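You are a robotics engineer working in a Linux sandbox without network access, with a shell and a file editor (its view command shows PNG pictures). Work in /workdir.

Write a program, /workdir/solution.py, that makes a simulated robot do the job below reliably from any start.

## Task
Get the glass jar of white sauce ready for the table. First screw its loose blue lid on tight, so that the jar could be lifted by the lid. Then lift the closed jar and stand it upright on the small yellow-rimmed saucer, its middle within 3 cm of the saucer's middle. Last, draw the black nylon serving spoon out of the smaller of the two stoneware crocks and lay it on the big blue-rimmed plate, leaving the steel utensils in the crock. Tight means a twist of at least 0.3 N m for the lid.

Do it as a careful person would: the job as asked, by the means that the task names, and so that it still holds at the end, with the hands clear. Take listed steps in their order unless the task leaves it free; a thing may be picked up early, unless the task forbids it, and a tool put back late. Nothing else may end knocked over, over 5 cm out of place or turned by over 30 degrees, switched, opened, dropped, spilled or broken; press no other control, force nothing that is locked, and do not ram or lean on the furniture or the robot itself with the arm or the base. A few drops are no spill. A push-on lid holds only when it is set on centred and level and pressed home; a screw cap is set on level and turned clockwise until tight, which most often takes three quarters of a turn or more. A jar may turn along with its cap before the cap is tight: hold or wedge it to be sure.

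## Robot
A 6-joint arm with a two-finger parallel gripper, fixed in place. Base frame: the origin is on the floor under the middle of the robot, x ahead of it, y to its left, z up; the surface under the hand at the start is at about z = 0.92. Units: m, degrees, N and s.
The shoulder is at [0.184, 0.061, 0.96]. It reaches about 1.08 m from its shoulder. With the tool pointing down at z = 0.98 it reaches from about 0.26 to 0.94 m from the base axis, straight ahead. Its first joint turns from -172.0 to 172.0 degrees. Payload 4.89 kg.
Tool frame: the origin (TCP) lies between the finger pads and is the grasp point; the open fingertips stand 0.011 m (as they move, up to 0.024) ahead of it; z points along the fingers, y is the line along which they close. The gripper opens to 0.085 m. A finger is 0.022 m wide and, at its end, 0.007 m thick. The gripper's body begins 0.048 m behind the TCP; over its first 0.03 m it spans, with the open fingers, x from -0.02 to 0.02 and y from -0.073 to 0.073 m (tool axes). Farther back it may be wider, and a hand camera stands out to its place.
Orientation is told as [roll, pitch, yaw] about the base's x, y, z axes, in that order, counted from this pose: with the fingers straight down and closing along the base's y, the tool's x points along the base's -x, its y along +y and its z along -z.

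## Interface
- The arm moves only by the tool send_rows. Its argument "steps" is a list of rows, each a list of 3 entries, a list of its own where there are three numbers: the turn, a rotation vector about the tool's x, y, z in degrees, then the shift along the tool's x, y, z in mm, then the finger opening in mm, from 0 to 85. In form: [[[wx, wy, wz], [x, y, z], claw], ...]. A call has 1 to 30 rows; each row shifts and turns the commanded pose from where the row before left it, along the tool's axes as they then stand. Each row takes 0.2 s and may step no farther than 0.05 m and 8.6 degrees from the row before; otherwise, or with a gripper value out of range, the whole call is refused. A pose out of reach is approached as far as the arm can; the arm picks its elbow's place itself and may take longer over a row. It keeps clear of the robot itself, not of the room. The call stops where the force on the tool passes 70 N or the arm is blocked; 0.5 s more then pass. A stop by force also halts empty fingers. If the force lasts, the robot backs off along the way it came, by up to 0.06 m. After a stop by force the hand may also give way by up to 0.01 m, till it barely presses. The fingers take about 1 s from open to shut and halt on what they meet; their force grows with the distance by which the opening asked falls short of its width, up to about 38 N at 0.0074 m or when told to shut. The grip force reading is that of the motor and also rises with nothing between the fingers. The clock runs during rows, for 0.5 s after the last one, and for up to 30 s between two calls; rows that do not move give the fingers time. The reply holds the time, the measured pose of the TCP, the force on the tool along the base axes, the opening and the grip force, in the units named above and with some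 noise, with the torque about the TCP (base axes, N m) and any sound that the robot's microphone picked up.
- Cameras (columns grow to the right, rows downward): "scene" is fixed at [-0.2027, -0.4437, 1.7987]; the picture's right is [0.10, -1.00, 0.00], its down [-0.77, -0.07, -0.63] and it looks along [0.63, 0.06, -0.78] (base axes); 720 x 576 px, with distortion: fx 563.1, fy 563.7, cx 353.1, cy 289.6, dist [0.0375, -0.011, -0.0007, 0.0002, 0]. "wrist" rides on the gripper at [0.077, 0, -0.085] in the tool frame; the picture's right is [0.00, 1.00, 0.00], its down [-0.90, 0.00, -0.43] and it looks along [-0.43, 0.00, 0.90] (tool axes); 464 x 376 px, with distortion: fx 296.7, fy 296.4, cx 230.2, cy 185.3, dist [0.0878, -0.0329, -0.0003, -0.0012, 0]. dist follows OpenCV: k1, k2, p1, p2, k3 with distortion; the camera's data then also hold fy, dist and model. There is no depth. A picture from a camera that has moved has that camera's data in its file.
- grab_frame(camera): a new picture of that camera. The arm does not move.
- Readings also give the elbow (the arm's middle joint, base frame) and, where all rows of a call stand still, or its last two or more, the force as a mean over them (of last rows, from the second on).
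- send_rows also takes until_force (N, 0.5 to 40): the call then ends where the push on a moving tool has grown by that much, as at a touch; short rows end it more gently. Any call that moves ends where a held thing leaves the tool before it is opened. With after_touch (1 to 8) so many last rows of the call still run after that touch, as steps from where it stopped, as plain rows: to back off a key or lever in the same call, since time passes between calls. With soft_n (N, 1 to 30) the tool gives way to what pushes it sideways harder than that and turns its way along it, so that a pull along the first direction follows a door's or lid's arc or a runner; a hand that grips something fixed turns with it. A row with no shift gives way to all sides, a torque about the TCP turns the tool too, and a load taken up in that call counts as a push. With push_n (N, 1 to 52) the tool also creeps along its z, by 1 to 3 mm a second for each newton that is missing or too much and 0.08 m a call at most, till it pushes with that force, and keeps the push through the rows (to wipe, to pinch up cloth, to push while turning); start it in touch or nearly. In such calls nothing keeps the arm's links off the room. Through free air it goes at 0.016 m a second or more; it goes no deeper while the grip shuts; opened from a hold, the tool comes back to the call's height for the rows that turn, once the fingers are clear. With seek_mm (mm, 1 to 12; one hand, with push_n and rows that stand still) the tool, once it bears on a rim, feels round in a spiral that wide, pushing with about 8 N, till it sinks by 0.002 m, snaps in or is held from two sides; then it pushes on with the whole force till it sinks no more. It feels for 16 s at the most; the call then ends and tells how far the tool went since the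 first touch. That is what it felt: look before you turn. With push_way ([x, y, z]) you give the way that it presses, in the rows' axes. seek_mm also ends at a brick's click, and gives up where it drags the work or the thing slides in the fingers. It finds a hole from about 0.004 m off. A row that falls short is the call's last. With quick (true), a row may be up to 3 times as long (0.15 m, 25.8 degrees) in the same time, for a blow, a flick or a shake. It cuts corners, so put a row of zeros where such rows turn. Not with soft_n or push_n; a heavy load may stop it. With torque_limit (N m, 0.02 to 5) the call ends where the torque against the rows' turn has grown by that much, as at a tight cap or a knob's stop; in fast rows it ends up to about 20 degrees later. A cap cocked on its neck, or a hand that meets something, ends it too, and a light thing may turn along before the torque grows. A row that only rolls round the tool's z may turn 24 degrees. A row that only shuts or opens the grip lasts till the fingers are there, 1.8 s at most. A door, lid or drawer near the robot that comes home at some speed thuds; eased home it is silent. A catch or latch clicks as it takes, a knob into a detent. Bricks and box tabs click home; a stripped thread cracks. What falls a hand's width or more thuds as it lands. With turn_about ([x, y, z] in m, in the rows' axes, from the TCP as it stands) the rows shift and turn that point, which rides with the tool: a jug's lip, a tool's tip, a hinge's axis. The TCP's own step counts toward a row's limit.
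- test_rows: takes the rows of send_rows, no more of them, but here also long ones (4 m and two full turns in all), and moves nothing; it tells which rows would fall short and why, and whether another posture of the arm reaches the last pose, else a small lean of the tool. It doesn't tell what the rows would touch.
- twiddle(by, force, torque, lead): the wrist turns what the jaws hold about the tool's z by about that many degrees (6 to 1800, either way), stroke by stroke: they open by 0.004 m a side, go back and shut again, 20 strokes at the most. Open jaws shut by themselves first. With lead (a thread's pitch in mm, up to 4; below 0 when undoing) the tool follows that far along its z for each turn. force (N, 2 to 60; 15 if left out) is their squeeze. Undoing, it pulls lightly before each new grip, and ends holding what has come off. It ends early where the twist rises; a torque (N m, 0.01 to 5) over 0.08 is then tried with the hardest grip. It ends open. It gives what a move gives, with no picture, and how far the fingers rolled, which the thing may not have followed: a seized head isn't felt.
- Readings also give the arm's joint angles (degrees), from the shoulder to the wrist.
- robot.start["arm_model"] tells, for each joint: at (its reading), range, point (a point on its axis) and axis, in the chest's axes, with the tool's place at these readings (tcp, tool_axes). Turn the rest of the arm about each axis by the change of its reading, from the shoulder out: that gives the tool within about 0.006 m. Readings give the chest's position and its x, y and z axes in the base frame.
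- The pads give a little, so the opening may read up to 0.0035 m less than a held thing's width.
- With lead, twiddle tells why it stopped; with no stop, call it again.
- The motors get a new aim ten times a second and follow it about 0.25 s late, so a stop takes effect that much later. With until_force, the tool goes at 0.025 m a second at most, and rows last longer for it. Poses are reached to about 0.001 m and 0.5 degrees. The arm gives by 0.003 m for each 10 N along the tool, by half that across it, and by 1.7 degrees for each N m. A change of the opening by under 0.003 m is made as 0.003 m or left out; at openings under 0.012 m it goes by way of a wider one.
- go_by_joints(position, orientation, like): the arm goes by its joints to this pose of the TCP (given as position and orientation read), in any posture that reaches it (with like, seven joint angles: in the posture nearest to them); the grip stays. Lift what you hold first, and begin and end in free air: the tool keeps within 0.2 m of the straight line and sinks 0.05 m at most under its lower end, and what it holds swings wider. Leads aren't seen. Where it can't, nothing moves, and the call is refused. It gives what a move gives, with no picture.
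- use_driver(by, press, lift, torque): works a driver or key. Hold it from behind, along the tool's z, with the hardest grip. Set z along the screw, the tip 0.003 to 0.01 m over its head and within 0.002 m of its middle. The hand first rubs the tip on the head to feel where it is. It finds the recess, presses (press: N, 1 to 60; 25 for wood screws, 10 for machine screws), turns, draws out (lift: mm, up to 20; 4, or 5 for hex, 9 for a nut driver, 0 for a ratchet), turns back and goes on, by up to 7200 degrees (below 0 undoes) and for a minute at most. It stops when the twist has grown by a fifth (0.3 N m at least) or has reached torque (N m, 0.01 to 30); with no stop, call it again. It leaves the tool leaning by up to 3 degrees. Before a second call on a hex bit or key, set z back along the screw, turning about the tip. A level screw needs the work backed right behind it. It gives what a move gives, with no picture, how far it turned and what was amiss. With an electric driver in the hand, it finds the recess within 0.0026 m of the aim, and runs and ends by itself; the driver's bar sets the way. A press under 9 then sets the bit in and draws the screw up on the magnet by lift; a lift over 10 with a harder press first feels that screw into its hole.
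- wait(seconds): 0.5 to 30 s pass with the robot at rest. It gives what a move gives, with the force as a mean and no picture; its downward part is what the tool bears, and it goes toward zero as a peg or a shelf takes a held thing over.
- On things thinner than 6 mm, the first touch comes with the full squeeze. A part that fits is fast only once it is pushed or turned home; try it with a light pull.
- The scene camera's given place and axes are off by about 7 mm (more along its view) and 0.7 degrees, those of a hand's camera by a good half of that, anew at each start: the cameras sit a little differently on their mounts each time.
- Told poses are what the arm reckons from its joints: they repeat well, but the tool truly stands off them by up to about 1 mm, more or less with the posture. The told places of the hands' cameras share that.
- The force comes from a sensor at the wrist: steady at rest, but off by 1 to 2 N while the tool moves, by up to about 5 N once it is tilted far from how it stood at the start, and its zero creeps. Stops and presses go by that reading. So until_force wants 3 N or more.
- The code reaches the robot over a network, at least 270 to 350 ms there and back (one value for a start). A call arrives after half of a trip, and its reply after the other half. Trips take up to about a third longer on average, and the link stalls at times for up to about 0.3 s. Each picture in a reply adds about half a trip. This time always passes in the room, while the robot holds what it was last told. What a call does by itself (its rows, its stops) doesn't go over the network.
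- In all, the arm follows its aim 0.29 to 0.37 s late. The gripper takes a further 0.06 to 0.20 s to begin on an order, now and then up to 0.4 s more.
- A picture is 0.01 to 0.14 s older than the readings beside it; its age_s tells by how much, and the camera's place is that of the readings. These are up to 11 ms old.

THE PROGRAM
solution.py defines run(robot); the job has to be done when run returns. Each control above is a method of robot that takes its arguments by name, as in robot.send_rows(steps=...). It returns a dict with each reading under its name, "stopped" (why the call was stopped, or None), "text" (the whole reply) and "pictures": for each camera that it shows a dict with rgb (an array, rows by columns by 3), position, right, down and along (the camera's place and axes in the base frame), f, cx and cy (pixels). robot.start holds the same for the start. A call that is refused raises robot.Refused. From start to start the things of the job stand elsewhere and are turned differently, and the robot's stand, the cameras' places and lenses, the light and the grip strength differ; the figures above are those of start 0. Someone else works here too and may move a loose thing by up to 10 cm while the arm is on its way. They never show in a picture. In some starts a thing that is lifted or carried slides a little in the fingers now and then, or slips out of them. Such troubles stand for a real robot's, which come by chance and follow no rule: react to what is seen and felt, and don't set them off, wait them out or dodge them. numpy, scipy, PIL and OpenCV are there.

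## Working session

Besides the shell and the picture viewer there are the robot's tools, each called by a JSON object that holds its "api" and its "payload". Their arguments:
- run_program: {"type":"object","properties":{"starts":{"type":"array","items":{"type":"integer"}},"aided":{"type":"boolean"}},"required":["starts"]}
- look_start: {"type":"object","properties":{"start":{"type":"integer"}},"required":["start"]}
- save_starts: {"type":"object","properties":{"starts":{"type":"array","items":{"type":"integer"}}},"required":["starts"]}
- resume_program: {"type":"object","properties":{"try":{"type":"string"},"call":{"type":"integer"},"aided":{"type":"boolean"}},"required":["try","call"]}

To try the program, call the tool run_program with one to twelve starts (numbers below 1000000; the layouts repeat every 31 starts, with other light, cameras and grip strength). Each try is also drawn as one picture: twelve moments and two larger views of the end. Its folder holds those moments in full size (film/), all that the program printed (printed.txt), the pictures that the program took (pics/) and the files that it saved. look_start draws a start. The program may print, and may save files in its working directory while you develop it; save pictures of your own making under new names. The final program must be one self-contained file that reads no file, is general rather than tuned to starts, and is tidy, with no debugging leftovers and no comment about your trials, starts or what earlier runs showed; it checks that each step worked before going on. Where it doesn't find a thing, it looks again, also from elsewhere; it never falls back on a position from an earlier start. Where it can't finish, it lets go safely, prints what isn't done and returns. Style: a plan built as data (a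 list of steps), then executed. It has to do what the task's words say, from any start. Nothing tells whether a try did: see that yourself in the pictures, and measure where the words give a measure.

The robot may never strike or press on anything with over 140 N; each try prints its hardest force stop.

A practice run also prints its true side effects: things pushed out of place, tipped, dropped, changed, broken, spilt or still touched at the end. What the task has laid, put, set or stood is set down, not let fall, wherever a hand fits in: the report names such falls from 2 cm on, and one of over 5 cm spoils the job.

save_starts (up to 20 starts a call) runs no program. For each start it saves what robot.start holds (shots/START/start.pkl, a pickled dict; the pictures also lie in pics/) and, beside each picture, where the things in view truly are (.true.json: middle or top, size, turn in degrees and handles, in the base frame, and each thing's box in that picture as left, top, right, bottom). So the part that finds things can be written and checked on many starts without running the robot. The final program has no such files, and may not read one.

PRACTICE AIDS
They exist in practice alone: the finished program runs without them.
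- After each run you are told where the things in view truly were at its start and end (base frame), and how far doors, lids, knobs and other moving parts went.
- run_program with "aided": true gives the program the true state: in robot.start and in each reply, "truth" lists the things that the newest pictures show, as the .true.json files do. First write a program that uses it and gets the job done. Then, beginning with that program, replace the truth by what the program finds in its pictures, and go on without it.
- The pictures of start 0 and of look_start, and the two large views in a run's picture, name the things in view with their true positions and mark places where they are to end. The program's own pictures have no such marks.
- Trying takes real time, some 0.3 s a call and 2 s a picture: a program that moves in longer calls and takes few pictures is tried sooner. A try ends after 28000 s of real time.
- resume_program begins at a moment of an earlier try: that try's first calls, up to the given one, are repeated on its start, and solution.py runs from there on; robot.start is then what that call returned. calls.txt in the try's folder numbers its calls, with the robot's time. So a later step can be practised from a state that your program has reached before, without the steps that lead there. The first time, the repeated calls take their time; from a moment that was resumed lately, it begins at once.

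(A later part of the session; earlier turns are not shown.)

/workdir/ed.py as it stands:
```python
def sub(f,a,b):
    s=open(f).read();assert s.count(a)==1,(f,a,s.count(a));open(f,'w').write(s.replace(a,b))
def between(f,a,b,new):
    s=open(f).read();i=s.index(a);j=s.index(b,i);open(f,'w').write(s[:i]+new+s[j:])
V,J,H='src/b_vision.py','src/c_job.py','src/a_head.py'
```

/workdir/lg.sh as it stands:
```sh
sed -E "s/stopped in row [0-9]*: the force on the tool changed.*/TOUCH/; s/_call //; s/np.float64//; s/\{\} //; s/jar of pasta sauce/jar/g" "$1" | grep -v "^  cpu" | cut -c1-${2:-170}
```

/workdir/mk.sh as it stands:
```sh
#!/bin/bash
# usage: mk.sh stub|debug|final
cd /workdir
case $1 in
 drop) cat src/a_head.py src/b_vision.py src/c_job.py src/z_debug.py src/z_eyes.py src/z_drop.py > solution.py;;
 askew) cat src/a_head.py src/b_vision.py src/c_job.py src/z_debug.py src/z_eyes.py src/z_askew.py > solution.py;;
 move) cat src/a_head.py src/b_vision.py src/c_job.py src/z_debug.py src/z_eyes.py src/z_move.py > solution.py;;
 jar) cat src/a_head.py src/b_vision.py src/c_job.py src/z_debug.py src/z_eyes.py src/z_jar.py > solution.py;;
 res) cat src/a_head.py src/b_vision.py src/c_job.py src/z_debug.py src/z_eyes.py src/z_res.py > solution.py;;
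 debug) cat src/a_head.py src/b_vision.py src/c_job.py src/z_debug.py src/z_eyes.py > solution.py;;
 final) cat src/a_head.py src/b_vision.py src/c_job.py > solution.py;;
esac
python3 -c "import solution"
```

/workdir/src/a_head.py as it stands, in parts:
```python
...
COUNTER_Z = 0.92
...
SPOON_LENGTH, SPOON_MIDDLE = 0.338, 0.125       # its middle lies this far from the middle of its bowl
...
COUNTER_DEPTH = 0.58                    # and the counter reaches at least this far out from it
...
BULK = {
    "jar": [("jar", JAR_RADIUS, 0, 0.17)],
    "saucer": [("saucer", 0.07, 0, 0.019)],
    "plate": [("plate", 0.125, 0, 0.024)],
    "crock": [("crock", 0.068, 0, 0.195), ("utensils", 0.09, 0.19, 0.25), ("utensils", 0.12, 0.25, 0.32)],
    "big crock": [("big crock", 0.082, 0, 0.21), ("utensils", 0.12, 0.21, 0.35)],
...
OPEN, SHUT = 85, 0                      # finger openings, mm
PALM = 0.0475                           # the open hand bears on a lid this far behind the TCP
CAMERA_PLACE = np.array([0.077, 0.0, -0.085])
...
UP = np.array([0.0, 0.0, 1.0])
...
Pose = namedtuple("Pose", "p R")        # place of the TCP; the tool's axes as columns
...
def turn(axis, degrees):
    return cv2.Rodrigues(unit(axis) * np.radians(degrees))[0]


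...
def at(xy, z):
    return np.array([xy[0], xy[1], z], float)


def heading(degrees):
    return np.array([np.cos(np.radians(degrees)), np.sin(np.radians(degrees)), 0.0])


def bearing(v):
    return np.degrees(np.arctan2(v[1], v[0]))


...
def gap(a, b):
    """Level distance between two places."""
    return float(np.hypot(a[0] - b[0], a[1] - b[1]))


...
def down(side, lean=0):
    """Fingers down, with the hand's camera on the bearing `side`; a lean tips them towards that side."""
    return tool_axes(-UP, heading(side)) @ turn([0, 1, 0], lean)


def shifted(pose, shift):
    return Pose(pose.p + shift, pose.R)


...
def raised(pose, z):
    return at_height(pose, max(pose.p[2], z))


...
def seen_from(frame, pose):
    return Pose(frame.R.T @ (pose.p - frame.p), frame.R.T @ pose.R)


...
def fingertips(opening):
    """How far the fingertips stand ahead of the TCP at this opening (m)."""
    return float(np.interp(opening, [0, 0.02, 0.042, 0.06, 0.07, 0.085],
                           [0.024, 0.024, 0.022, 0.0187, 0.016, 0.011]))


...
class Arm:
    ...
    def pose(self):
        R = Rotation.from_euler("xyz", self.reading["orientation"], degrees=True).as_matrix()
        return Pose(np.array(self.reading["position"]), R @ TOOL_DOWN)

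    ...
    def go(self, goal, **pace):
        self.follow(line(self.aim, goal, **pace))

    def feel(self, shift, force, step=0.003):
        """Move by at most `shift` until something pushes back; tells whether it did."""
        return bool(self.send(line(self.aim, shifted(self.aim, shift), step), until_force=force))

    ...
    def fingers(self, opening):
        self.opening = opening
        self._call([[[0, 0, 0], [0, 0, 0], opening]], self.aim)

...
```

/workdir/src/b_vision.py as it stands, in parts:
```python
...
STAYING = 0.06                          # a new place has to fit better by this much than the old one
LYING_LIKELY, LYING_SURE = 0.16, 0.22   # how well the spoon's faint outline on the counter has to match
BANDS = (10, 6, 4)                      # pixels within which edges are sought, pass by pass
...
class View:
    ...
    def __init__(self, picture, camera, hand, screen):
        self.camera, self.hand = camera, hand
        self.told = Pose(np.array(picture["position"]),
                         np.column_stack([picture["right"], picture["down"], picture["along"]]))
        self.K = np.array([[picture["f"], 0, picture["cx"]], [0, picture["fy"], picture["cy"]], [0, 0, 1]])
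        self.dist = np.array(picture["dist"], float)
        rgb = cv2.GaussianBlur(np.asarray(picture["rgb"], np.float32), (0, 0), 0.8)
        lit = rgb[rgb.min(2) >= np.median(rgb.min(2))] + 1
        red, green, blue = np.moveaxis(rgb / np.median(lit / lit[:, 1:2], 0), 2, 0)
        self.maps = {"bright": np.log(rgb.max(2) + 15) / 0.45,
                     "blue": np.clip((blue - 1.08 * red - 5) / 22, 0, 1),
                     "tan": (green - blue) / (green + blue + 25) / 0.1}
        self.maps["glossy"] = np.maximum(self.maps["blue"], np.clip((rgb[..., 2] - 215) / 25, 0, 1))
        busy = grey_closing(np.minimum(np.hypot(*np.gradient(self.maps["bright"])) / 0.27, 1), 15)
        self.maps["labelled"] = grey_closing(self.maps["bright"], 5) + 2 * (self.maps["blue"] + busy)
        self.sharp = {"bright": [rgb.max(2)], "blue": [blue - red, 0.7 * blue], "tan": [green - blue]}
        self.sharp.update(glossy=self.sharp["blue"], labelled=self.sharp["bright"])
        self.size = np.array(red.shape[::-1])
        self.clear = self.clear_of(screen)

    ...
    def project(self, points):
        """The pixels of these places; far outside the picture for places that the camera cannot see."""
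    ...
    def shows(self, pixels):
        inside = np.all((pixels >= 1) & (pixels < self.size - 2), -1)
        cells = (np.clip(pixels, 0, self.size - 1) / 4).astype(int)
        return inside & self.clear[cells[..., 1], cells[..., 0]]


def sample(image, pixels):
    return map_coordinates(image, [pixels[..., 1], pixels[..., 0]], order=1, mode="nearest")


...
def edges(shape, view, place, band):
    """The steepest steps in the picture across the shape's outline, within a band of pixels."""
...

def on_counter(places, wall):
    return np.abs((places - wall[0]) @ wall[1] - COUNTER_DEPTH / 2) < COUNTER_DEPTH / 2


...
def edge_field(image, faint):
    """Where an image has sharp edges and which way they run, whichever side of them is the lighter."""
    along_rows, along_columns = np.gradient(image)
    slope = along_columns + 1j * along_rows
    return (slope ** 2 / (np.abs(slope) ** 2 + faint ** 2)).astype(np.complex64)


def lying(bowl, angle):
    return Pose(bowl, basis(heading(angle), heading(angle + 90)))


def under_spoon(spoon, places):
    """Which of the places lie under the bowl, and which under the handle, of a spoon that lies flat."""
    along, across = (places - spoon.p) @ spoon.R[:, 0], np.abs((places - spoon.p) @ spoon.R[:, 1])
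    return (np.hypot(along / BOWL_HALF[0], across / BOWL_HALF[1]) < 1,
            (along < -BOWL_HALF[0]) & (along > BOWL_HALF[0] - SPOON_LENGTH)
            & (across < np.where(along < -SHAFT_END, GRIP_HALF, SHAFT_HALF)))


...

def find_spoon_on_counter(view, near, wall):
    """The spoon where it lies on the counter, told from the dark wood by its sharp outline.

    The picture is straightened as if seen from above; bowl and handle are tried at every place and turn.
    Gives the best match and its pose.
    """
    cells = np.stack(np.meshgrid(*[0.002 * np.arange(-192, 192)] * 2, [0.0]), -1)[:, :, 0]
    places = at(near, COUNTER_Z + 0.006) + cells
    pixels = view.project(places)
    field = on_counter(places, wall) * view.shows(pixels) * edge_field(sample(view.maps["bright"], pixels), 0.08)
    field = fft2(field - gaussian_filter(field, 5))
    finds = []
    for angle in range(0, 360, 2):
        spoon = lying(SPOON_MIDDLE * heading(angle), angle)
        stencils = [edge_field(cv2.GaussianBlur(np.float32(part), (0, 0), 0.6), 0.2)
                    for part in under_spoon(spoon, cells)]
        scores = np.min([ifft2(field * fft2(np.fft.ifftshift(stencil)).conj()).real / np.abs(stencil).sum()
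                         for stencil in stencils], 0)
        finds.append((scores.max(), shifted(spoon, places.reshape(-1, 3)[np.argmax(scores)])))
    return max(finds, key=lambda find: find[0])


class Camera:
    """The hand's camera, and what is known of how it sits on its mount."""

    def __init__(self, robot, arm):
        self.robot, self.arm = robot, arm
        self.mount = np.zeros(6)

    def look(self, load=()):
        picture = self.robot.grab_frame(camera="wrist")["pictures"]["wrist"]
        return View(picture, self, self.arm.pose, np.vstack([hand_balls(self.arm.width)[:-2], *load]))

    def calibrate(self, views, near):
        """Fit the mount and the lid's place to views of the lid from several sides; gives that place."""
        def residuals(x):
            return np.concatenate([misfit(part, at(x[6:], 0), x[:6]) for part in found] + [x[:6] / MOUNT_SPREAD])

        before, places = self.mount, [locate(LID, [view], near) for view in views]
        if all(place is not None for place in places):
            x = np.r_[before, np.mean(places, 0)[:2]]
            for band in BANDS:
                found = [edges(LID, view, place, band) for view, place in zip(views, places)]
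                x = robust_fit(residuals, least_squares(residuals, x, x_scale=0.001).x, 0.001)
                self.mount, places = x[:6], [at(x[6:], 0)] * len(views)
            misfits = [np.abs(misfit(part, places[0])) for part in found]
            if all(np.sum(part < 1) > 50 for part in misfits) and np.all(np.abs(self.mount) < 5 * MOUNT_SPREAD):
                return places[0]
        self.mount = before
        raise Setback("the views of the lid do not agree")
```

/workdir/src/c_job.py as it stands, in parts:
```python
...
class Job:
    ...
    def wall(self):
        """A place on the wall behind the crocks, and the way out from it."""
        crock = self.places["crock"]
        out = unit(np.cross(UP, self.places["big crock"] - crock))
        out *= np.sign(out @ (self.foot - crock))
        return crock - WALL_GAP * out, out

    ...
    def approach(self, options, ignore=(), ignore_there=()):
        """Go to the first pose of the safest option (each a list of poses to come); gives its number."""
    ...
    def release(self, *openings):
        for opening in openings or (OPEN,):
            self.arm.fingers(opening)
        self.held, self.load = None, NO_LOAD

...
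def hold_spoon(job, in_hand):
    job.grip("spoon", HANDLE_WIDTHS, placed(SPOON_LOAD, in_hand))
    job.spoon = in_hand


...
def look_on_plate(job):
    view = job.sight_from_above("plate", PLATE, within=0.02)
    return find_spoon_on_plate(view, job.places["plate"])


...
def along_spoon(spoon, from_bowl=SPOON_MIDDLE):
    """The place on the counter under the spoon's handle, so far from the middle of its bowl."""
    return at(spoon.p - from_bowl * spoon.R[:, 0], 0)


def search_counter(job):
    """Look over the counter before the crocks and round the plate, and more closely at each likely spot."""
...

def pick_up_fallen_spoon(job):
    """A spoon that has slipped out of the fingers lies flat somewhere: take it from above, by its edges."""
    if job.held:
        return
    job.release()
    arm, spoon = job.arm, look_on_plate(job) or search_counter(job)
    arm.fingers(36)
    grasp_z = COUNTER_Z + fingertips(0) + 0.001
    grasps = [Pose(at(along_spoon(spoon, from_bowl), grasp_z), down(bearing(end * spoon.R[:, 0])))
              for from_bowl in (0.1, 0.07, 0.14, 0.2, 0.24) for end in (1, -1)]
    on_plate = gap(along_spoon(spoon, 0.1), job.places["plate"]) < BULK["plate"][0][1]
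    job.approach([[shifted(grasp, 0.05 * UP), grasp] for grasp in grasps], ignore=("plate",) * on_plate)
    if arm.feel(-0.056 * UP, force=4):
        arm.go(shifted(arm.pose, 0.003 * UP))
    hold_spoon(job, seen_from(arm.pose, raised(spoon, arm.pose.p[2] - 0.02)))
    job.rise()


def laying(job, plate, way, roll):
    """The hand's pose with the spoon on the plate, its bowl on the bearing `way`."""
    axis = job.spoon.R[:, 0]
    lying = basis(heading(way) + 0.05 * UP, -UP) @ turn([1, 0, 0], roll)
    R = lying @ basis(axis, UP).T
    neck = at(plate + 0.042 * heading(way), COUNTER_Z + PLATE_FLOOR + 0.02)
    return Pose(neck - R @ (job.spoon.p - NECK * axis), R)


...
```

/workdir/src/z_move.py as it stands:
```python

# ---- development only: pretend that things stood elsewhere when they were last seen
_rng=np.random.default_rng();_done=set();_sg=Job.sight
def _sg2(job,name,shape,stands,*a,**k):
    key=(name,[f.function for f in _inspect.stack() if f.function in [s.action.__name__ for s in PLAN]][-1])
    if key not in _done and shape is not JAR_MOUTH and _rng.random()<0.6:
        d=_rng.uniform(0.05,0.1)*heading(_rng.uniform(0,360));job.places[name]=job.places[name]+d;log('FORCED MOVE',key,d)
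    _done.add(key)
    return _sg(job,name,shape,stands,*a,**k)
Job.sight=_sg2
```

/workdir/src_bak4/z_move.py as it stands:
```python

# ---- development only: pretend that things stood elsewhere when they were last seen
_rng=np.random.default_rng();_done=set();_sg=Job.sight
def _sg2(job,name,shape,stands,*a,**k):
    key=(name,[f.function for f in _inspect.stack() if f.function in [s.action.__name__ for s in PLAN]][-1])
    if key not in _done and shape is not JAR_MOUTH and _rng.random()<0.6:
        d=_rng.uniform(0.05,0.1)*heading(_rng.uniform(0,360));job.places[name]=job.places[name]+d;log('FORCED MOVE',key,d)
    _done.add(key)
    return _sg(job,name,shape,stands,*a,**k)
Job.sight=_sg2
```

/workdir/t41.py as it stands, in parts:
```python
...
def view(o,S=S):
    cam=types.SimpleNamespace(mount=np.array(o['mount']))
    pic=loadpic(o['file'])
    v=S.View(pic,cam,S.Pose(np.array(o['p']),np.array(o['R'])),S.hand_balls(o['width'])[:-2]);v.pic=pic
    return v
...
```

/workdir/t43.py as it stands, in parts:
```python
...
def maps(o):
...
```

```bash
cd /workdir && cat > /tmp/e9.py <<'EOF'
from ed import *
sub(V, "LYING_LIKELY, LYING_SURE = 0.16, 0.22 ", "LYING_LIKELY, LYING_SURE = 0.30, 0.38 ")
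sub(V, '''                     "tan": (green - blue) / (green + blue + 25) / 0.1}''',
       '''                     "tan": (green - blue) / (green + blue + 25) / 0.1,
                     "grey": (blue - red) / (blue + red + 20) / 0.1}''')
sub(V, '''def on_counter(places, wall):
    return np.abs((places - wall[0]) @ wall[1] - COUNTER_DEPTH / 2) < COUNTER_DEPTH / 2''',
'''def on_counter(places, wall, margin=0.0):
    return np.abs((places - wall[0]) @ wall[1] - COUNTER_DEPTH / 2) < COUNTER_DEPTH / 2 + margin''')
sub(V, '''    """Where an image has sharp edges and which way they run, whichever side of them is the lighter."""
    along_rows, along_columns = np.gradient(image)
    slope = along_columns + 1j * along_rows
    return (slope ** 2 / (np.abs(slope) ** 2 + faint ** 2)).astype(np.complex64)''',
'''    """Which way an image rises, as complex numbers: of length one at sharp edges, shorter at faint ones."""
    along_rows, along_columns = np.gradient(image)
    slope = along_columns + 1j * along_rows
    return (slope / np.hypot(np.abs(slope), faint)).astype(np.complex64)''')
s=open(V).read()
a=s.index('def find_spoon_on_counter');b=s.index('class Camera:')
s=s[:a]+'''def find_spoon_on_counter(view, near, wall):
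    """The spoon where it lies on the counter: greyer than the reddish wood, and lighter or darker than it.

    The picture is straightened as if seen from above; bowl and handle are tried at every place and turn.
    Gives the best match and its pose.
    """
    cells = np.stack(np.meshgrid(*[0.002 * np.arange(-192, 192)] * 2, [0.0]), -1)[:, :, 0]
    places = at(near, COUNTER_Z + 0.006) + cells
    pixels = view.project(places)
    shown = on_counter(places, wall, margin=0.06) & view.shows(pixels)
    fields = (shown * edge_field(sample(view.maps["grey"], pixels), 0.25),
              shown * edge_field(sample(view.maps["bright"], pixels), 0.08) ** 2)       # squared: either way round
    spectra = [fft2(field - gaussian_filter(field, 5)) for field in fields]

    def match(part):
        rim = np.fft.ifftshift(edge_field(cv2.GaussianBlur(np.float32(part), (0, 0), 0.6), 0.2))
        return ifft2(sum(spectrum * fft2(stencil).conj() / np.abs(stencil).sum()
                         for spectrum, stencil in zip(spectra, (rim, rim ** 2)))).real

    finds = []
    for angle in range(0, 360, 2):
        spoon = lying(SPOON_MIDDLE * heading(angle), angle)
        scores = np.minimum(*map(match, under_spoon(spoon, cells)))
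        finds.append((scores.max(), shifted(spoon, places.reshape(-1, 3)[np.argmax(scores)])))
    return max(finds, key=lambda find: find[0])


'''+s[b:]
open(V,'w').write(s)
s=open(J).read()
a=s.index('def pick_up_fallen_spoon');b=s.index('def laying(')
s=s[:a]+'''def edge_grasp(spoon, from_bowl, end, lean):
    """The hand's pose on the handle of a lying spoon, with the fingertips' lower corners just over the counter."""
    R = down(bearing(end * spoon.R[:, 0]), lean)
    tips = at(along_spoon(spoon, from_bowl), COUNTER_Z + 0.001 + FINGER_HALF * abs(heading(lean)[1]))
    return Pose(tips - fingertips(0) * R[:, 2], R)


def pick_up_fallen_spoon(job):
    """A spoon that has slipped out of the fingers lies flat somewhere: take it from above, by its edges."""
    if job.held:
        return
    job.release()
    arm, spoon = job.arm, look_on_plate(job) or search_counter(job)
    arm.fingers(36)
    grasps = [edge_grasp(spoon, from_bowl, end, lean)
              for lean in (0, 20, -20, 35) for from_bowl in (0.1, 0.07, 0.14, 0.2, 0.26) for end in (1, -1)]
    on_plate = gap(along_spoon(spoon, 0.1), job.places["plate"]) < BULK["plate"][0][1]
    job.approach([[shifted(grasp, 0.05 * UP), grasp] for grasp in grasps], ignore=("plate",) * on_plate)
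    if arm.feel(-0.056 * UP, force=4):
        arm.go(shifted(arm.pose, 0.003 * UP))
    hold_spoon(job, seen_from(arm.pose, raised(spoon, arm.pose.p[2] - 0.02)))
    arm.go(shifted(arm.aim, 0.06 * UP), step=0.015)


'''+s[b:]
open(J,'w').write(s)
sub(H, "PALM = 0.0475 ", "FINGER_HALF = 0.011                     # half a finger's width\nPALM = 0.0475 ")
EOF
PYTHONPATH=. python3 /tmp/e9.py && ./mk.sh res && awk 'length>120' src/a_head.py src/b_vision.py src/c_job.py
```

```text
(no output)
```

{"api": "resume_program", "payload": {"try": "039_start27", "call": 167, "aided": true}}

```text
start 27: the program ran to its end; ended at 354 s after 39 calls; force stops 0; side effects: none; picture: runs/042_start27/film.png
truly, at the start (base frame, m): jar of pasta sauce middle [0.502, -0.426, 0.999], turned -13.0 degrees; saucer middle [0.197, -0.588, 0.929], turned 175.0 degrees; serving spoon middle [0.685, -0.626, 1.077], turned -130.0 degrees; dinner plate middle [0.651, -0.155, 0.932], turned 135.0 degrees; lid middle [0.333, -0.303, 0.927], turned 135.0 degrees; slotted turner middle [0.671, -0.576, 1.073], turned 117.0 degrees
truly, at the end (base frame, m): jar of pasta sauce middle [0.196, -0.589, 1.006], turned -59.0 degrees; saucer middle [0.197, -0.588, 0.929], turned 175.0 degrees; serving spoon middle [0.624, -0.156, 0.948], turned 5.0 degrees; dinner plate middle [0.651, -0.155, 0.932], turned 135.0 degrees; spatula middle [0.855, -0.449, 1.069], turned 29.0 degrees; slotted turner middle [0.814, -0.511, 1.092], turned -150.0 degrees; big stoneware crock middle [0.84, -0.479, 1.023], turned 135.0 degrees; slotted turner middle [0.671, -0.575, 1.074], turned 114.0 degrees; serving spoon middle [0.718, -0.585, 1.064], turned -2.0 degrees
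truly, parts that move: blind cord pull turns from -1 (shut) to 40 (open) degrees: 0 at the start, 0 to 0 on the way, 0 at the end
state: resumed
Done: the closed jar stands on the saucer and the black spoon lies on the plate.
```

```bash
cd /workdir && ./lg.sh runs/042_start27/log.txt 150 | grep -v "moved copper" | tail -48; ./mk.sh drop
```

```text
    1 t 276.4 p [0.4167, -0.3842, 1.4249] F [-1.6, 1.2, 0.1] Tz -0.04 w 0.0848 0.1 j7 -18.4
STEP have the spoon in the hand
    1 t 277.6 p [0.4167, -0.3841, 1.4249] F [-1.3, 1.1, 0.2] Tz -0.05 w 0.0848 0.0 j7 -18.4
    14 t 281.7 p [0.6815, -0.2082, 1.1633] F [-0.2, -0.6, 0.1] Tz 0.0 w 0.0848 0.1 j7 24.0
    approach option 0 of 54 cpu 0.0
     moved slotted turner [0.671, -0.575, 1.074] [0.814, -0.511, 1.092] -150.0 59
  look ['sight', 'sight_from_above', 'look_on_plate']
      locate PLATE 0.76 [ 0.6515 -0.1525] err [0.5 2.5]
      onplate False [0.579, -0.656, 0.924]
    9 t 285.4 p [0.5399, -0.3909, 1.2954] F [-0.1, -0.4, -0.3] Tz 0.01 w 0.0848 0.1 j7 4.3
    approach option 0 of 36 cpu 0.0
     moved slotted turner [0.814, -0.511, 1.092] [0.671, -0.575, 1.074] 114.0 62
  look ['look_on_counter', 'search_counter', 'pick_up_fallen_spoon']
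      lying 0.33 [ 0.582 -0.657] -84 err 3 -0 [0.579, -0.656, 0.924]
    6 t 293.1 p [0.4923, -0.5252, 1.2397] F [-1.1, 0.3, 0.3] Tz 0.03 w 0.0848 0.0 j7 -6.2
    approach option 18 of 36 cpu 2.5
  look ['look_on_counter', 'search_counter', 'pick_up_fallen_spoon']
      lying 0.51 [ 0.58  -0.657] -84 err 1 -0 [0.579, -0.656, 0.924]
    1 t 297.8 p [0.4926, -0.5251, 1.2397] F [-1.3, 0.5, 0.4] Tz 0.03 w 0.0364 0.1 j7 -6.2
    9 t 305.2 p [0.5645, -0.5149, 0.9976] F [-2.3, 0.1, 0.1] Tz 0.1 w 0.0364 0.0 j7 29.6
    approach option 29 of 40 cpu 4.3
    {'until_force': 4} 19 t 310.0 p [0.5645, -0.5153, 0.9456] F [-2.2, 0.3, 0.7] Tz 0.09 w 0.0364 0.0 j7 29.5 TOUCH
    1 t 311.2 p [0.5645, -0.5151, 0.9486] F [-2.2, 0.2, 0.0] Tz 0.08 w 0.0364 0.0 j7 29.5
    1 t 313.0 p [0.5646, -0.5152, 0.9488] F [-1.9, 0.3, 0.3] Tz 0.07 w 0.018 42.7 j7 29.5
    4 t 314.8 p [0.5644, -0.5151, 1.0079] F [-2.4, 0.1, -1.0] Tz 0.09 w 0.018 42.5 j7 29.5
STEP lay the spoon on the plate
    30 t 324.8 p [0.4816, -0.1689, 1.1306] F [-2.0, 0.3, -0.3] Tz 0.08 w 0.018 42.8 j7 23.5
    16 t 329.0 p [0.4815, -0.1691, 1.0798] F [-0.6, 0.1, -0.4] Tz 0.02 w 0.018 43.0 j7 -52.3
    approach option 2 of 18 cpu 2.1
     moved serving spoon [0.579, -0.656, 0.924] [0.624, -0.156, 1.063] 5.0 3
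  look ['sight', 'lay_spoon_on_plate', 'g']
      locate PLATE 0.75 [ 0.6482 -0.1558] err [-2.8 -0.8]
    5 t 331.6 p [0.4816, -0.1692, 1.0398] F [-0.1, 0.2, -0.4] Tz 0.02 w 0.018 42.7 j7 -52.3
    {'until_force': 3} 30 t 337.4 p [0.4815, -0.1696, 0.9696] F [-0.6, -0.1, -0.4] Tz 0.02 w 0.018 42.7 j7 -52.3 TOUCH
    1 t 339.3 p [0.4815, -0.1696, 0.9696] F [-0.5, -0.1, 0.4] Tz 0.02 w 0.018 22.2 j7 -52.8
    1 t 341.0 p [0.4815, -0.1697, 0.9696] F [-0.3, -0.1, 0.4] Tz 0.0 w 0.0224 0.0 j7 -52.8
    1 t 342.4 p [0.4815, -0.1696, 0.9696] F [-0.6, 0.0, 0.5] Tz 0.01 w 0.0325 0.0 j7 -52.8
    10 t 345.4 p [0.4582, -0.1719, 1.025] F [-0.3, -0.3, 0.2] Tz 0.02 w 0.0325 0.1 j7 -56.2
    8 t 348.0 p [0.4579, -0.1716, 1.13] F [-0.2, 0.1, -0.5] Tz 0.0 w 0.0325 0.1 j7 -56.2
    1 t 350.0 p [0.4579, -0.1716, 1.1299] F [0.1, 0.6, -0.3] Tz -0.01 w 0.0848 0.2 j7 -56.2
STEP check the spoon on the plate
    9 t 353.1 p [0.7094, -0.15, 1.1631] F [-0.8, 0.0, -0.2] Tz 0.0 w 0.0848 0.1 j7 -27.8
    approach option 0 of 54 cpu 0.0
     moved serving spoon [0.624, -0.156, 1.063] [0.624, -0.156, 0.948] 5.0 0
     moved slotted turner [0.671, -0.575, 1.074] [0.814, -0.511, 1.092] -150.0 59
  look ['sight', 'sight_from_above', 'look_on_plate']
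      locate PLATE 0.70 [ 0.6508 -0.1554] err [-0.2 -0.4]
      onplate True [ 0.622 -0.155] 5 err 2 0 [0.624, -0.156, 0.948]
```

{"api": "run_program", "payload": {"starts": [175,176,177,178,179,180,181,182,183,184], "aided": true}}

```text
start 175: the program ran to its end; ended at 206 s after 145 calls; force stops 0; side effects: nylon spoon was dropped, not set down; serving spoon was let fall 10 cm into its place; picture: runs/043_start175/film.png
truly, at the start (base frame, m): jar of pasta sauce middle [0.21, -0.48, 0.999], turned -37.0 degrees; saucer middle [0.327, -0.773, 0.929], turned -67.0 degrees; serving spoon middle [0.649, -0.732, 1.077], turned -130.0 degrees; dinner plate middle [0.474, -0.293, 0.932], turned 134.0 degrees
truly, at the end (base frame, m): jar of pasta sauce middle [0.21, -0.48, 0.999], turned -37.0 degrees; saucer middle [0.327, -0.773, 0.929], turned -67.0 degrees; serving spoon middle [0.64, -0.727, 1.079], turned -157.0 degrees; dinner plate middle [0.474, -0.293, 0.932], turned 134.0 degrees; slotted turner middle [0.636, -0.682, 1.073], turned 116.0 degrees; serving spoon middle [0.683, -0.691, 1.064], turned -3.0 degrees; slotted turner middle [0.777, -0.614, 1.091], turned -151.0 degrees; small stoneware crock middle [0.659, -0.702, 1.016], turned 135.0 degrees; spatula middle [0.82, -0.555, 1.069], turned 29.0 degrees; big stoneware crock middle [0.805, -0.585, 1.023], turned 135.0 degrees
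truly, parts that move: sink-side top drawer slides from 0 (shut) to 420 (open) mm: 0 at the start, 0 to 0 on the way, 0 at the end
draw the spoon out of the crock: forced drop
take hold of the black spoon: the arm did not get where it was sent (it fell short)
getting clear: the arm did not get where it was sent (it fell short)
take hold of the black spoon: the fingers met something on the way to the spoon
take hold of the black spoon: the spoon does not stand between the fingers
take hold of the black spoon: the fingers met something on the way to the spoon
Not done: take hold of the black spoon; draw the spoon out of the crock; have the spoon in the hand; lay the spoon on the plate; check the spoon on the plate.

start 176: the program ran to its end; ended at 533 s after 334 calls; force stops 0; side effects: nylon spoon was dropped, not set down; serving spoon was let fall 9 cm into its place; picture: runs/043_start176/film.png
truly, at the start (base frame, m): jar of pasta sauce middle [0.393, -0.39, 0.999], turned -174.0 degrees; saucer middle [0.11, -0.593, 0.929], turned 174.0 degrees; serving spoon middle [0.649, -0.59, 1.077], turned -130.0 degrees; dinner plate middle [0.585, -0.216, 0.932], turned 40.0 degrees; lid middle [0.238, -0.327, 0.927], turned 135.0 degrees
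truly, at the end (base frame, m): jar of pasta sauce middle [0.393, -0.39, 0.999], turned -174.0 degrees; saucer middle [0.11, -0.593, 0.929], turned 174.0 degrees; serving spoon middle [0.573, -0.579, 1.137], turned -172.0 degrees; dinner plate middle [0.585, -0.216, 0.932], turned 40.0 degrees; lid middle [0.238, -0.327, 0.927], turned 135.0 degrees
truly, parts that move: hot tap turns from 0 (shut) to 80 (open) degrees: 0 at the start, 0 to 0 on the way, 0 at the end; tap spout turns from -45 (shut) to 45 (open) degrees: 0 at the start, 0 to 0 on the way, 0 at the end
draw the spoon out of the crock: forced drop
take hold of the black spoon: the spoon is no longer in the crock
have the spoon in the hand: the fingers did not get hold of the spoon
have the spoon in the hand: the fingers did not get hold of the spoon
have the spoon in the hand: the fingers did not get hold of the spoon
have the spoon in the hand: the fingers did not get hold of the spoon
Not done: have the spoon in the hand; lay the spoon on the plate; check the spoon on the plate.

start 177: the program ran to its end; ended at 182 s after 150 calls; force stops 0; side effects: none; picture: runs/043_start177/film.png
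truly, at the start (base frame, m): jar of pasta sauce middle [0.362, -0.458, 0.999], turned -22.0 degrees; saucer middle [0.206, -0.713, 0.929], turned 38.0 degrees; serving spoon middle [0.579, -0.661, 1.077], turned -130.0 degrees; dinner plate middle [0.449, -0.22, 0.932], turned 62.0 degrees; lid middle [0.037, -0.528, 0.927], turned 135.0 degrees; slotted turner middle [0.564, -0.611, 1.073], turned 117.0 degrees; serving spoon middle [0.612, -0.62, 1.064], turned -1.0 degrees
truly, at the end (base frame, m): jar of pasta sauce middle [0.362, -0.458, 0.999], turned -22.0 degrees; saucer middle [0.206, -0.713, 0.929], turned 38.0 degrees; serving spoon middle [0.418, -0.206, 0.947], turned -26.0 degrees; dinner plate middle [0.449, -0.22, 0.932], turned 62.0 degrees; spatula middle [0.749, -0.484, 1.069], turned 29.0 degrees; slotted turner middle [0.705, -0.541, 1.091], turned -152.0 degrees; slotted turner middle [0.564, -0.611, 1.073], turned 115.0 degrees; big stoneware crock middle [0.734, -0.515, 1.023], turned 135.0 degrees; serving spoon middle [0.611, -0.62, 1.064], turned -1.0 degrees; small stoneware crock middle [0.588, -0.631, 1.016], turned 135.0 degrees
truly, parts that move: blind cord pull turns from -1 (shut) to 40 (open) degrees: 0 at the start, 0 to 0 on the way, 0 at the end
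draw the spoon out of the crock: forced drop
Done: the closed jar stands on the saucer and the black spoon lies on the plate.

start 178: the program ran to its end; ended at 166 s after 130 calls; force stops 0; side effects: none; picture: runs/043_start178/film.png
truly, at the start (base frame, m): jar of pasta sauce middle [0.392, -0.557, 0.999], turned 15.0 degrees; saucer middle [0.166, -0.749, 0.929], turned 49.0 degrees; serving spoon middle [0.649, -0.661, 1.077], turned -130.0 degrees; dinner plate middle [0.549, -0.286, 0.932], turned 155.0 degrees; lid middle [0.235, -0.49, 0.927], turned 135.0 degrees
truly, at the end (base frame, m): jar of pasta sauce middle [0.392, -0.557, 0.999], turned 15.0 degrees; saucer middle [0.166, -0.749, 0.929], turned 49.0 degrees; serving spoon middle [0.522, -0.27, 0.948], turned -31.0 degrees; dinner plate middle [0.549, -0.286, 0.932], turned 155.0 degrees; spatula middle [0.82, -0.484, 1.069], turned 29.0 degrees; slotted turner middle [0.778, -0.545, 1.092], turned -150.0 degrees; slotted turner middle [0.636, -0.611, 1.073], turned 115.0 degrees; big stoneware crock middle [0.805, -0.515, 1.023], turned 135.0 degrees; serving spoon middle [0.683, -0.62, 1.064], turned -1.0 degrees; small stoneware crock middle [0.659, -0.631, 1.016], turned 134.0 degrees; poppy mug middle [0.789, -0.556, 1.473], turned -133.0 degrees; coral pattern mug middle [0.899, -0.446, 1.473], turned -134.0 degrees
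truly, parts that move: blind cord pull turns from -1 (shut) to 40 (open) degrees: 0 at the start, 0 to 0 on the way, 0 at the end
lay the spoon on the plate: forced drop
getting clear: the arm did not get where it was sent (it fell short)
Done: the closed jar stands on the saucer and the black spoon lies on the plate.

start 179: the program ran to its end; ended at 217 s after 148 calls; force stops 0; side effects: nylon spoon was dropped, not set down; serving spoon was let fall 14 cm into its place; picture: runs/043_start179/film.png
truly, at the start (base frame, m): jar of pasta sauce middle [0.477, -0.432, 0.999], turned 163.0 degrees; saucer middle [0.249, -0.547, 0.929], turned -43.0 degrees; serving spoon middle [0.685, -0.626, 1.077], turned -130.0 degrees; dinner plate middle [0.585, -0.196, 0.932], turned -97.0 degrees; lid middle [0.279, -0.358, 0.927], turned 135.0 degrees
truly, at the end (base frame, m): jar of pasta sauce middle [0.477, -0.432, 0.999], turned 163.0 degrees; saucer middle [0.249, -0.547, 0.929], turned -43.0 degrees; serving spoon middle [0.665, -0.603, 1.078], turned 170.0 degrees; dinner plate middle [0.585, -0.196, 0.932], turned -97.0 degrees; slotted turner middle [0.666, -0.582, 1.075], turned 125.0 degrees; slotted turner middle [0.812, -0.509, 1.091], turned -151.0 degrees; poppy mug middle [0.824, -0.52, 1.473], turned -133.0 degrees; serving spoon middle [0.718, -0.586, 1.063], turned -2.0 degrees; poppy mug middle [0.719, -0.626, 1.473], turned -135.0 degrees; spatula middle [0.855, -0.449, 1.069], turned 29.0 degrees; small stoneware crock middle [0.694, -0.596, 1.016], turned 135.0 degrees; big stoneware crock middle [0.84, -0.479, 1.023], turned 135.0 degrees
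draw the spoon out of the crock: forced drop
take hold of the black spoon: the arm did not get where it was sent (it fell short)
getting clear: the arm did not get where it was sent (it fell short)
take hold of the black spoon: the arm did not get where it was sent (it fell short)
getting clear: the arm did not get where it was sent (it fell short)
take hold of the black spoon: the spoon does not stand between the fingers
take hold of the black spoon: the spoon does not stand between the fingers
Not done: take hold of the black spoon; draw the spoon out of the crock; have the spoon in the hand; lay the spoon on the plate; check the spoon on the plate.

start 180: the program ran to its end; ended at 267 s after 157 calls; force stops 0; side effects: nylon spoon was dropped, not set down; picture: runs/043_start180/film.png
truly, at the start (base frame, m): jar of pasta sauce middle [0.214, -0.515, 0.999], turned -144.0 degrees; saucer middle [0.309, -0.759, 0.929], turned 50.0 degrees; serving spoon middle [0.649, -0.661, 1.077], turned -130.0 degrees; dinner plate middle [0.464, -0.3, 0.932], turned -10.0 degrees; lid middle [0.105, -0.531, 0.927], turned 135.0 degrees
truly, at the end (base frame, m): jar of pasta sauce middle [0.213, -0.515, 0.999], turned -144.0 degrees; saucer middle [0.309, -0.759, 0.929], turned 50.0 degrees; serving spoon middle [0.497, -0.309, 0.947], turned 165.0 degrees; dinner plate middle [0.464, -0.3, 0.932], turned -10.0 degrees; slotted turner middle [0.636, -0.611, 1.073], turned 116.0 degrees; serving spoon middle [0.682, -0.618, 1.064], turned 0.0 degrees
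truly, parts that move: sink-side top drawer slides from 0 (shut) to 420 (open) mm: 0 at the start, 0 to 0 on the way, 0 at the end; blind cord pull turns from -1 (shut) to 40 (open) degrees: 0 at the start, 0 to 0 on the way, 0 at the end
draw the spoon out of the crock: forced drop
take hold of the black spoon: the spoon is no longer in the crock
Done: the closed jar stands on the saucer and the black spoon lies on the plate.

start 181: the program ran to its end; ended at 163 s after 109 calls; force stops 0; side effects: steel turner was pushed out of place; picture: runs/043_start181/film.png
truly, at the start (base frame, m): jar of pasta sauce middle [0.279, -0.419, 0.999], turned -116.0 degrees; saucer middle [0.269, -0.803, 0.929], turned -146.0 degrees; serving spoon middle [0.579, -0.661, 1.077], turned -130.0 degrees; dinner plate middle [0.427, -0.198, 0.932], turned -54.0 degrees
truly, at the end (base frame, m): jar of pasta sauce middle [0.279, -0.419, 0.999], turned -116.0 degrees; saucer middle [0.269, -0.803, 0.929], turned -146.0 degrees; serving spoon middle [0.405, -0.186, 0.948], turned -29.0 degrees; dinner plate middle [0.427, -0.198, 0.932], turned -54.0 degrees; lid middle [0.195, -0.371, 0.927], turned 135.0 degrees
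truly, parts that move: sink-side top drawer slides from 0 (shut) to 420 (open) mm: 0 at the start, 0 to 0 on the way, 0 at the end; blind cord pull turns from -1 (shut) to 40 (open) degrees: 0 at the start, 0 to 0 on the way, 0 at the end
lay the spoon on the plate: forced drop
Done: the closed jar stands on the saucer and the black spoon lies on the plate.

start 182: the program ran to its end; ended at 165 s after 104 calls; force stops 0; side effects: steel turner was pushed out of place; nylon spoon was dropped, not set down; serving spoon was let fall 11 cm into its place; picture: runs/043_start182/film.png
truly, at the start (base frame, m): jar of pasta sauce middle [0.502, -0.426, 0.999], turned -13.0 degrees; saucer middle [0.197, -0.588, 0.929], turned 175.0 degrees; serving spoon middle [0.685, -0.626, 1.077], turned -130.0 degrees; dinner plate middle [0.651, -0.155, 0.932], turned 135.0 degrees; lid middle [0.333, -0.303, 0.927], turned 135.0 degrees
truly, at the end (base frame, m): jar of pasta sauce middle [0.502, -0.426, 0.999], turned -13.0 degrees; saucer middle [0.197, -0.588, 0.929], turned 175.0 degrees; serving spoon middle [0.666, -0.605, 1.076], turned -175.0 degrees; dinner plate middle [0.651, -0.155, 0.932], turned 135.0 degrees; slotted turner middle [0.638, -0.12, 0.947], turned -55.0 degrees; spatula middle [0.855, -0.449, 1.069], turned 29.0 degrees; slotted turner middle [0.81, -0.504, 1.09], turned -152.0 degrees; big stoneware crock middle [0.84, -0.479, 1.023], turned 135.0 degrees; serving spoon middle [0.718, -0.585, 1.064], turned -4.0 degrees; small stoneware crock middle [0.694, -0.595, 1.016], turned 135.0 degrees; coral pattern mug middle [0.935, -0.411, 1.473], turned -134.0 degrees; lid middle [0.333, -0.303, 0.927], turned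 135.0 degrees
truly, parts that move: blind cord pull turns from -1 (shut) to 40 (open) degrees: 0 at the start, 0 to 0 on the way, 0 at the end
draw the spoon out of the crock: forced drop
Done: the closed jar stands on the saucer and the black spoon lies on the plate.

start 183: the program ran to its end; ended at 176 s after 123 calls; force stops 0; side effects: none; picture: runs/043_start183/film.png
truly, at the start (base frame, m): jar of pasta sauce middle [0.566, -0.429, 0.999], turned -145.0 degrees; saucer middle [0.306, -0.661, 0.929], turned -93.0 degrees; serving spoon middle [0.579, -0.661, 1.077], turned -130.0 degrees; dinner plate middle [0.426, -0.239, 0.932], turned 120.0 degrees; lid middle [0.206, -0.359, 0.927], turned 135.0 degrees; slotted turner middle [0.564, -0.611, 1.073], turned 117.0 degrees
truly, at the end (base frame, m): jar of pasta sauce middle [0.566, -0.428, 0.999], turned -145.0 degrees; saucer middle [0.306, -0.661, 0.929], turned -93.0 degrees; serving spoon middle [0.459, -0.249, 0.948], turned 167.0 degrees; dinner plate middle [0.426, -0.239, 0.932], turned 120.0 degrees; lid middle [0.206, -0.359, 0.927], turned 135.0 degrees; slotted turner middle [0.565, -0.611, 1.073], turned 116.0 degrees
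truly, parts that move: sink-side top drawer slides from 0 (shut) to 420 (open) mm: 0 at the start, 0 to 0 on the way, 0 at the end
lay the spoon on the plate: forced drop
Done: the closed jar stands on the saucer and the black spoon lies on the plate.

start 184: the program ran to its end; ended at 429 s after 257 calls; force stops 0; side effects: nylon spoon is still touched; picture: runs/043_start184/film.png
truly, at the start (base frame, m): jar of pasta sauce middle [0.293, -0.453, 0.999], turned -74.0 degrees; saucer middle [0.437, -0.734, 0.929], turned 65.0 degrees; serving spoon middle [0.685, -0.696, 1.077], turned -130.0 degrees; dinner plate middle [0.559, -0.353, 0.932], turned -120.0 degrees
truly, at the end (base frame, m): jar of pasta sauce middle [0.293, -0.453, 0.999], turned -74.0 degrees; saucer middle [0.437, -0.734, 0.929], turned 65.0 degrees; serving spoon middle [0.578, -0.256, 0.945], turned -57.0 degrees; dinner plate middle [0.561, -0.354, 0.932], turned -121.0 degrees
truly, parts that move: sink-side top drawer slides from 0 (shut) to 420 (open) mm: 0 at the start, 0 to 0 on the way, 0 at the end
lay the spoon on the plate: forced drop
lay the spoon on the plate: the held thing slipped out of the fingers
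have the spoon in the hand: the fingers did not get hold of the spoon
have the spoon in the hand: the fingers did not get hold of the spoon
lay the spoon on the plate: the plate is not where it was
lay the spoon on the plate: the plate is not where it was
getting clear: the held thing slipped out of the fingers
Not done: lay the spoon on the plate; check the spoon on the plate.
```

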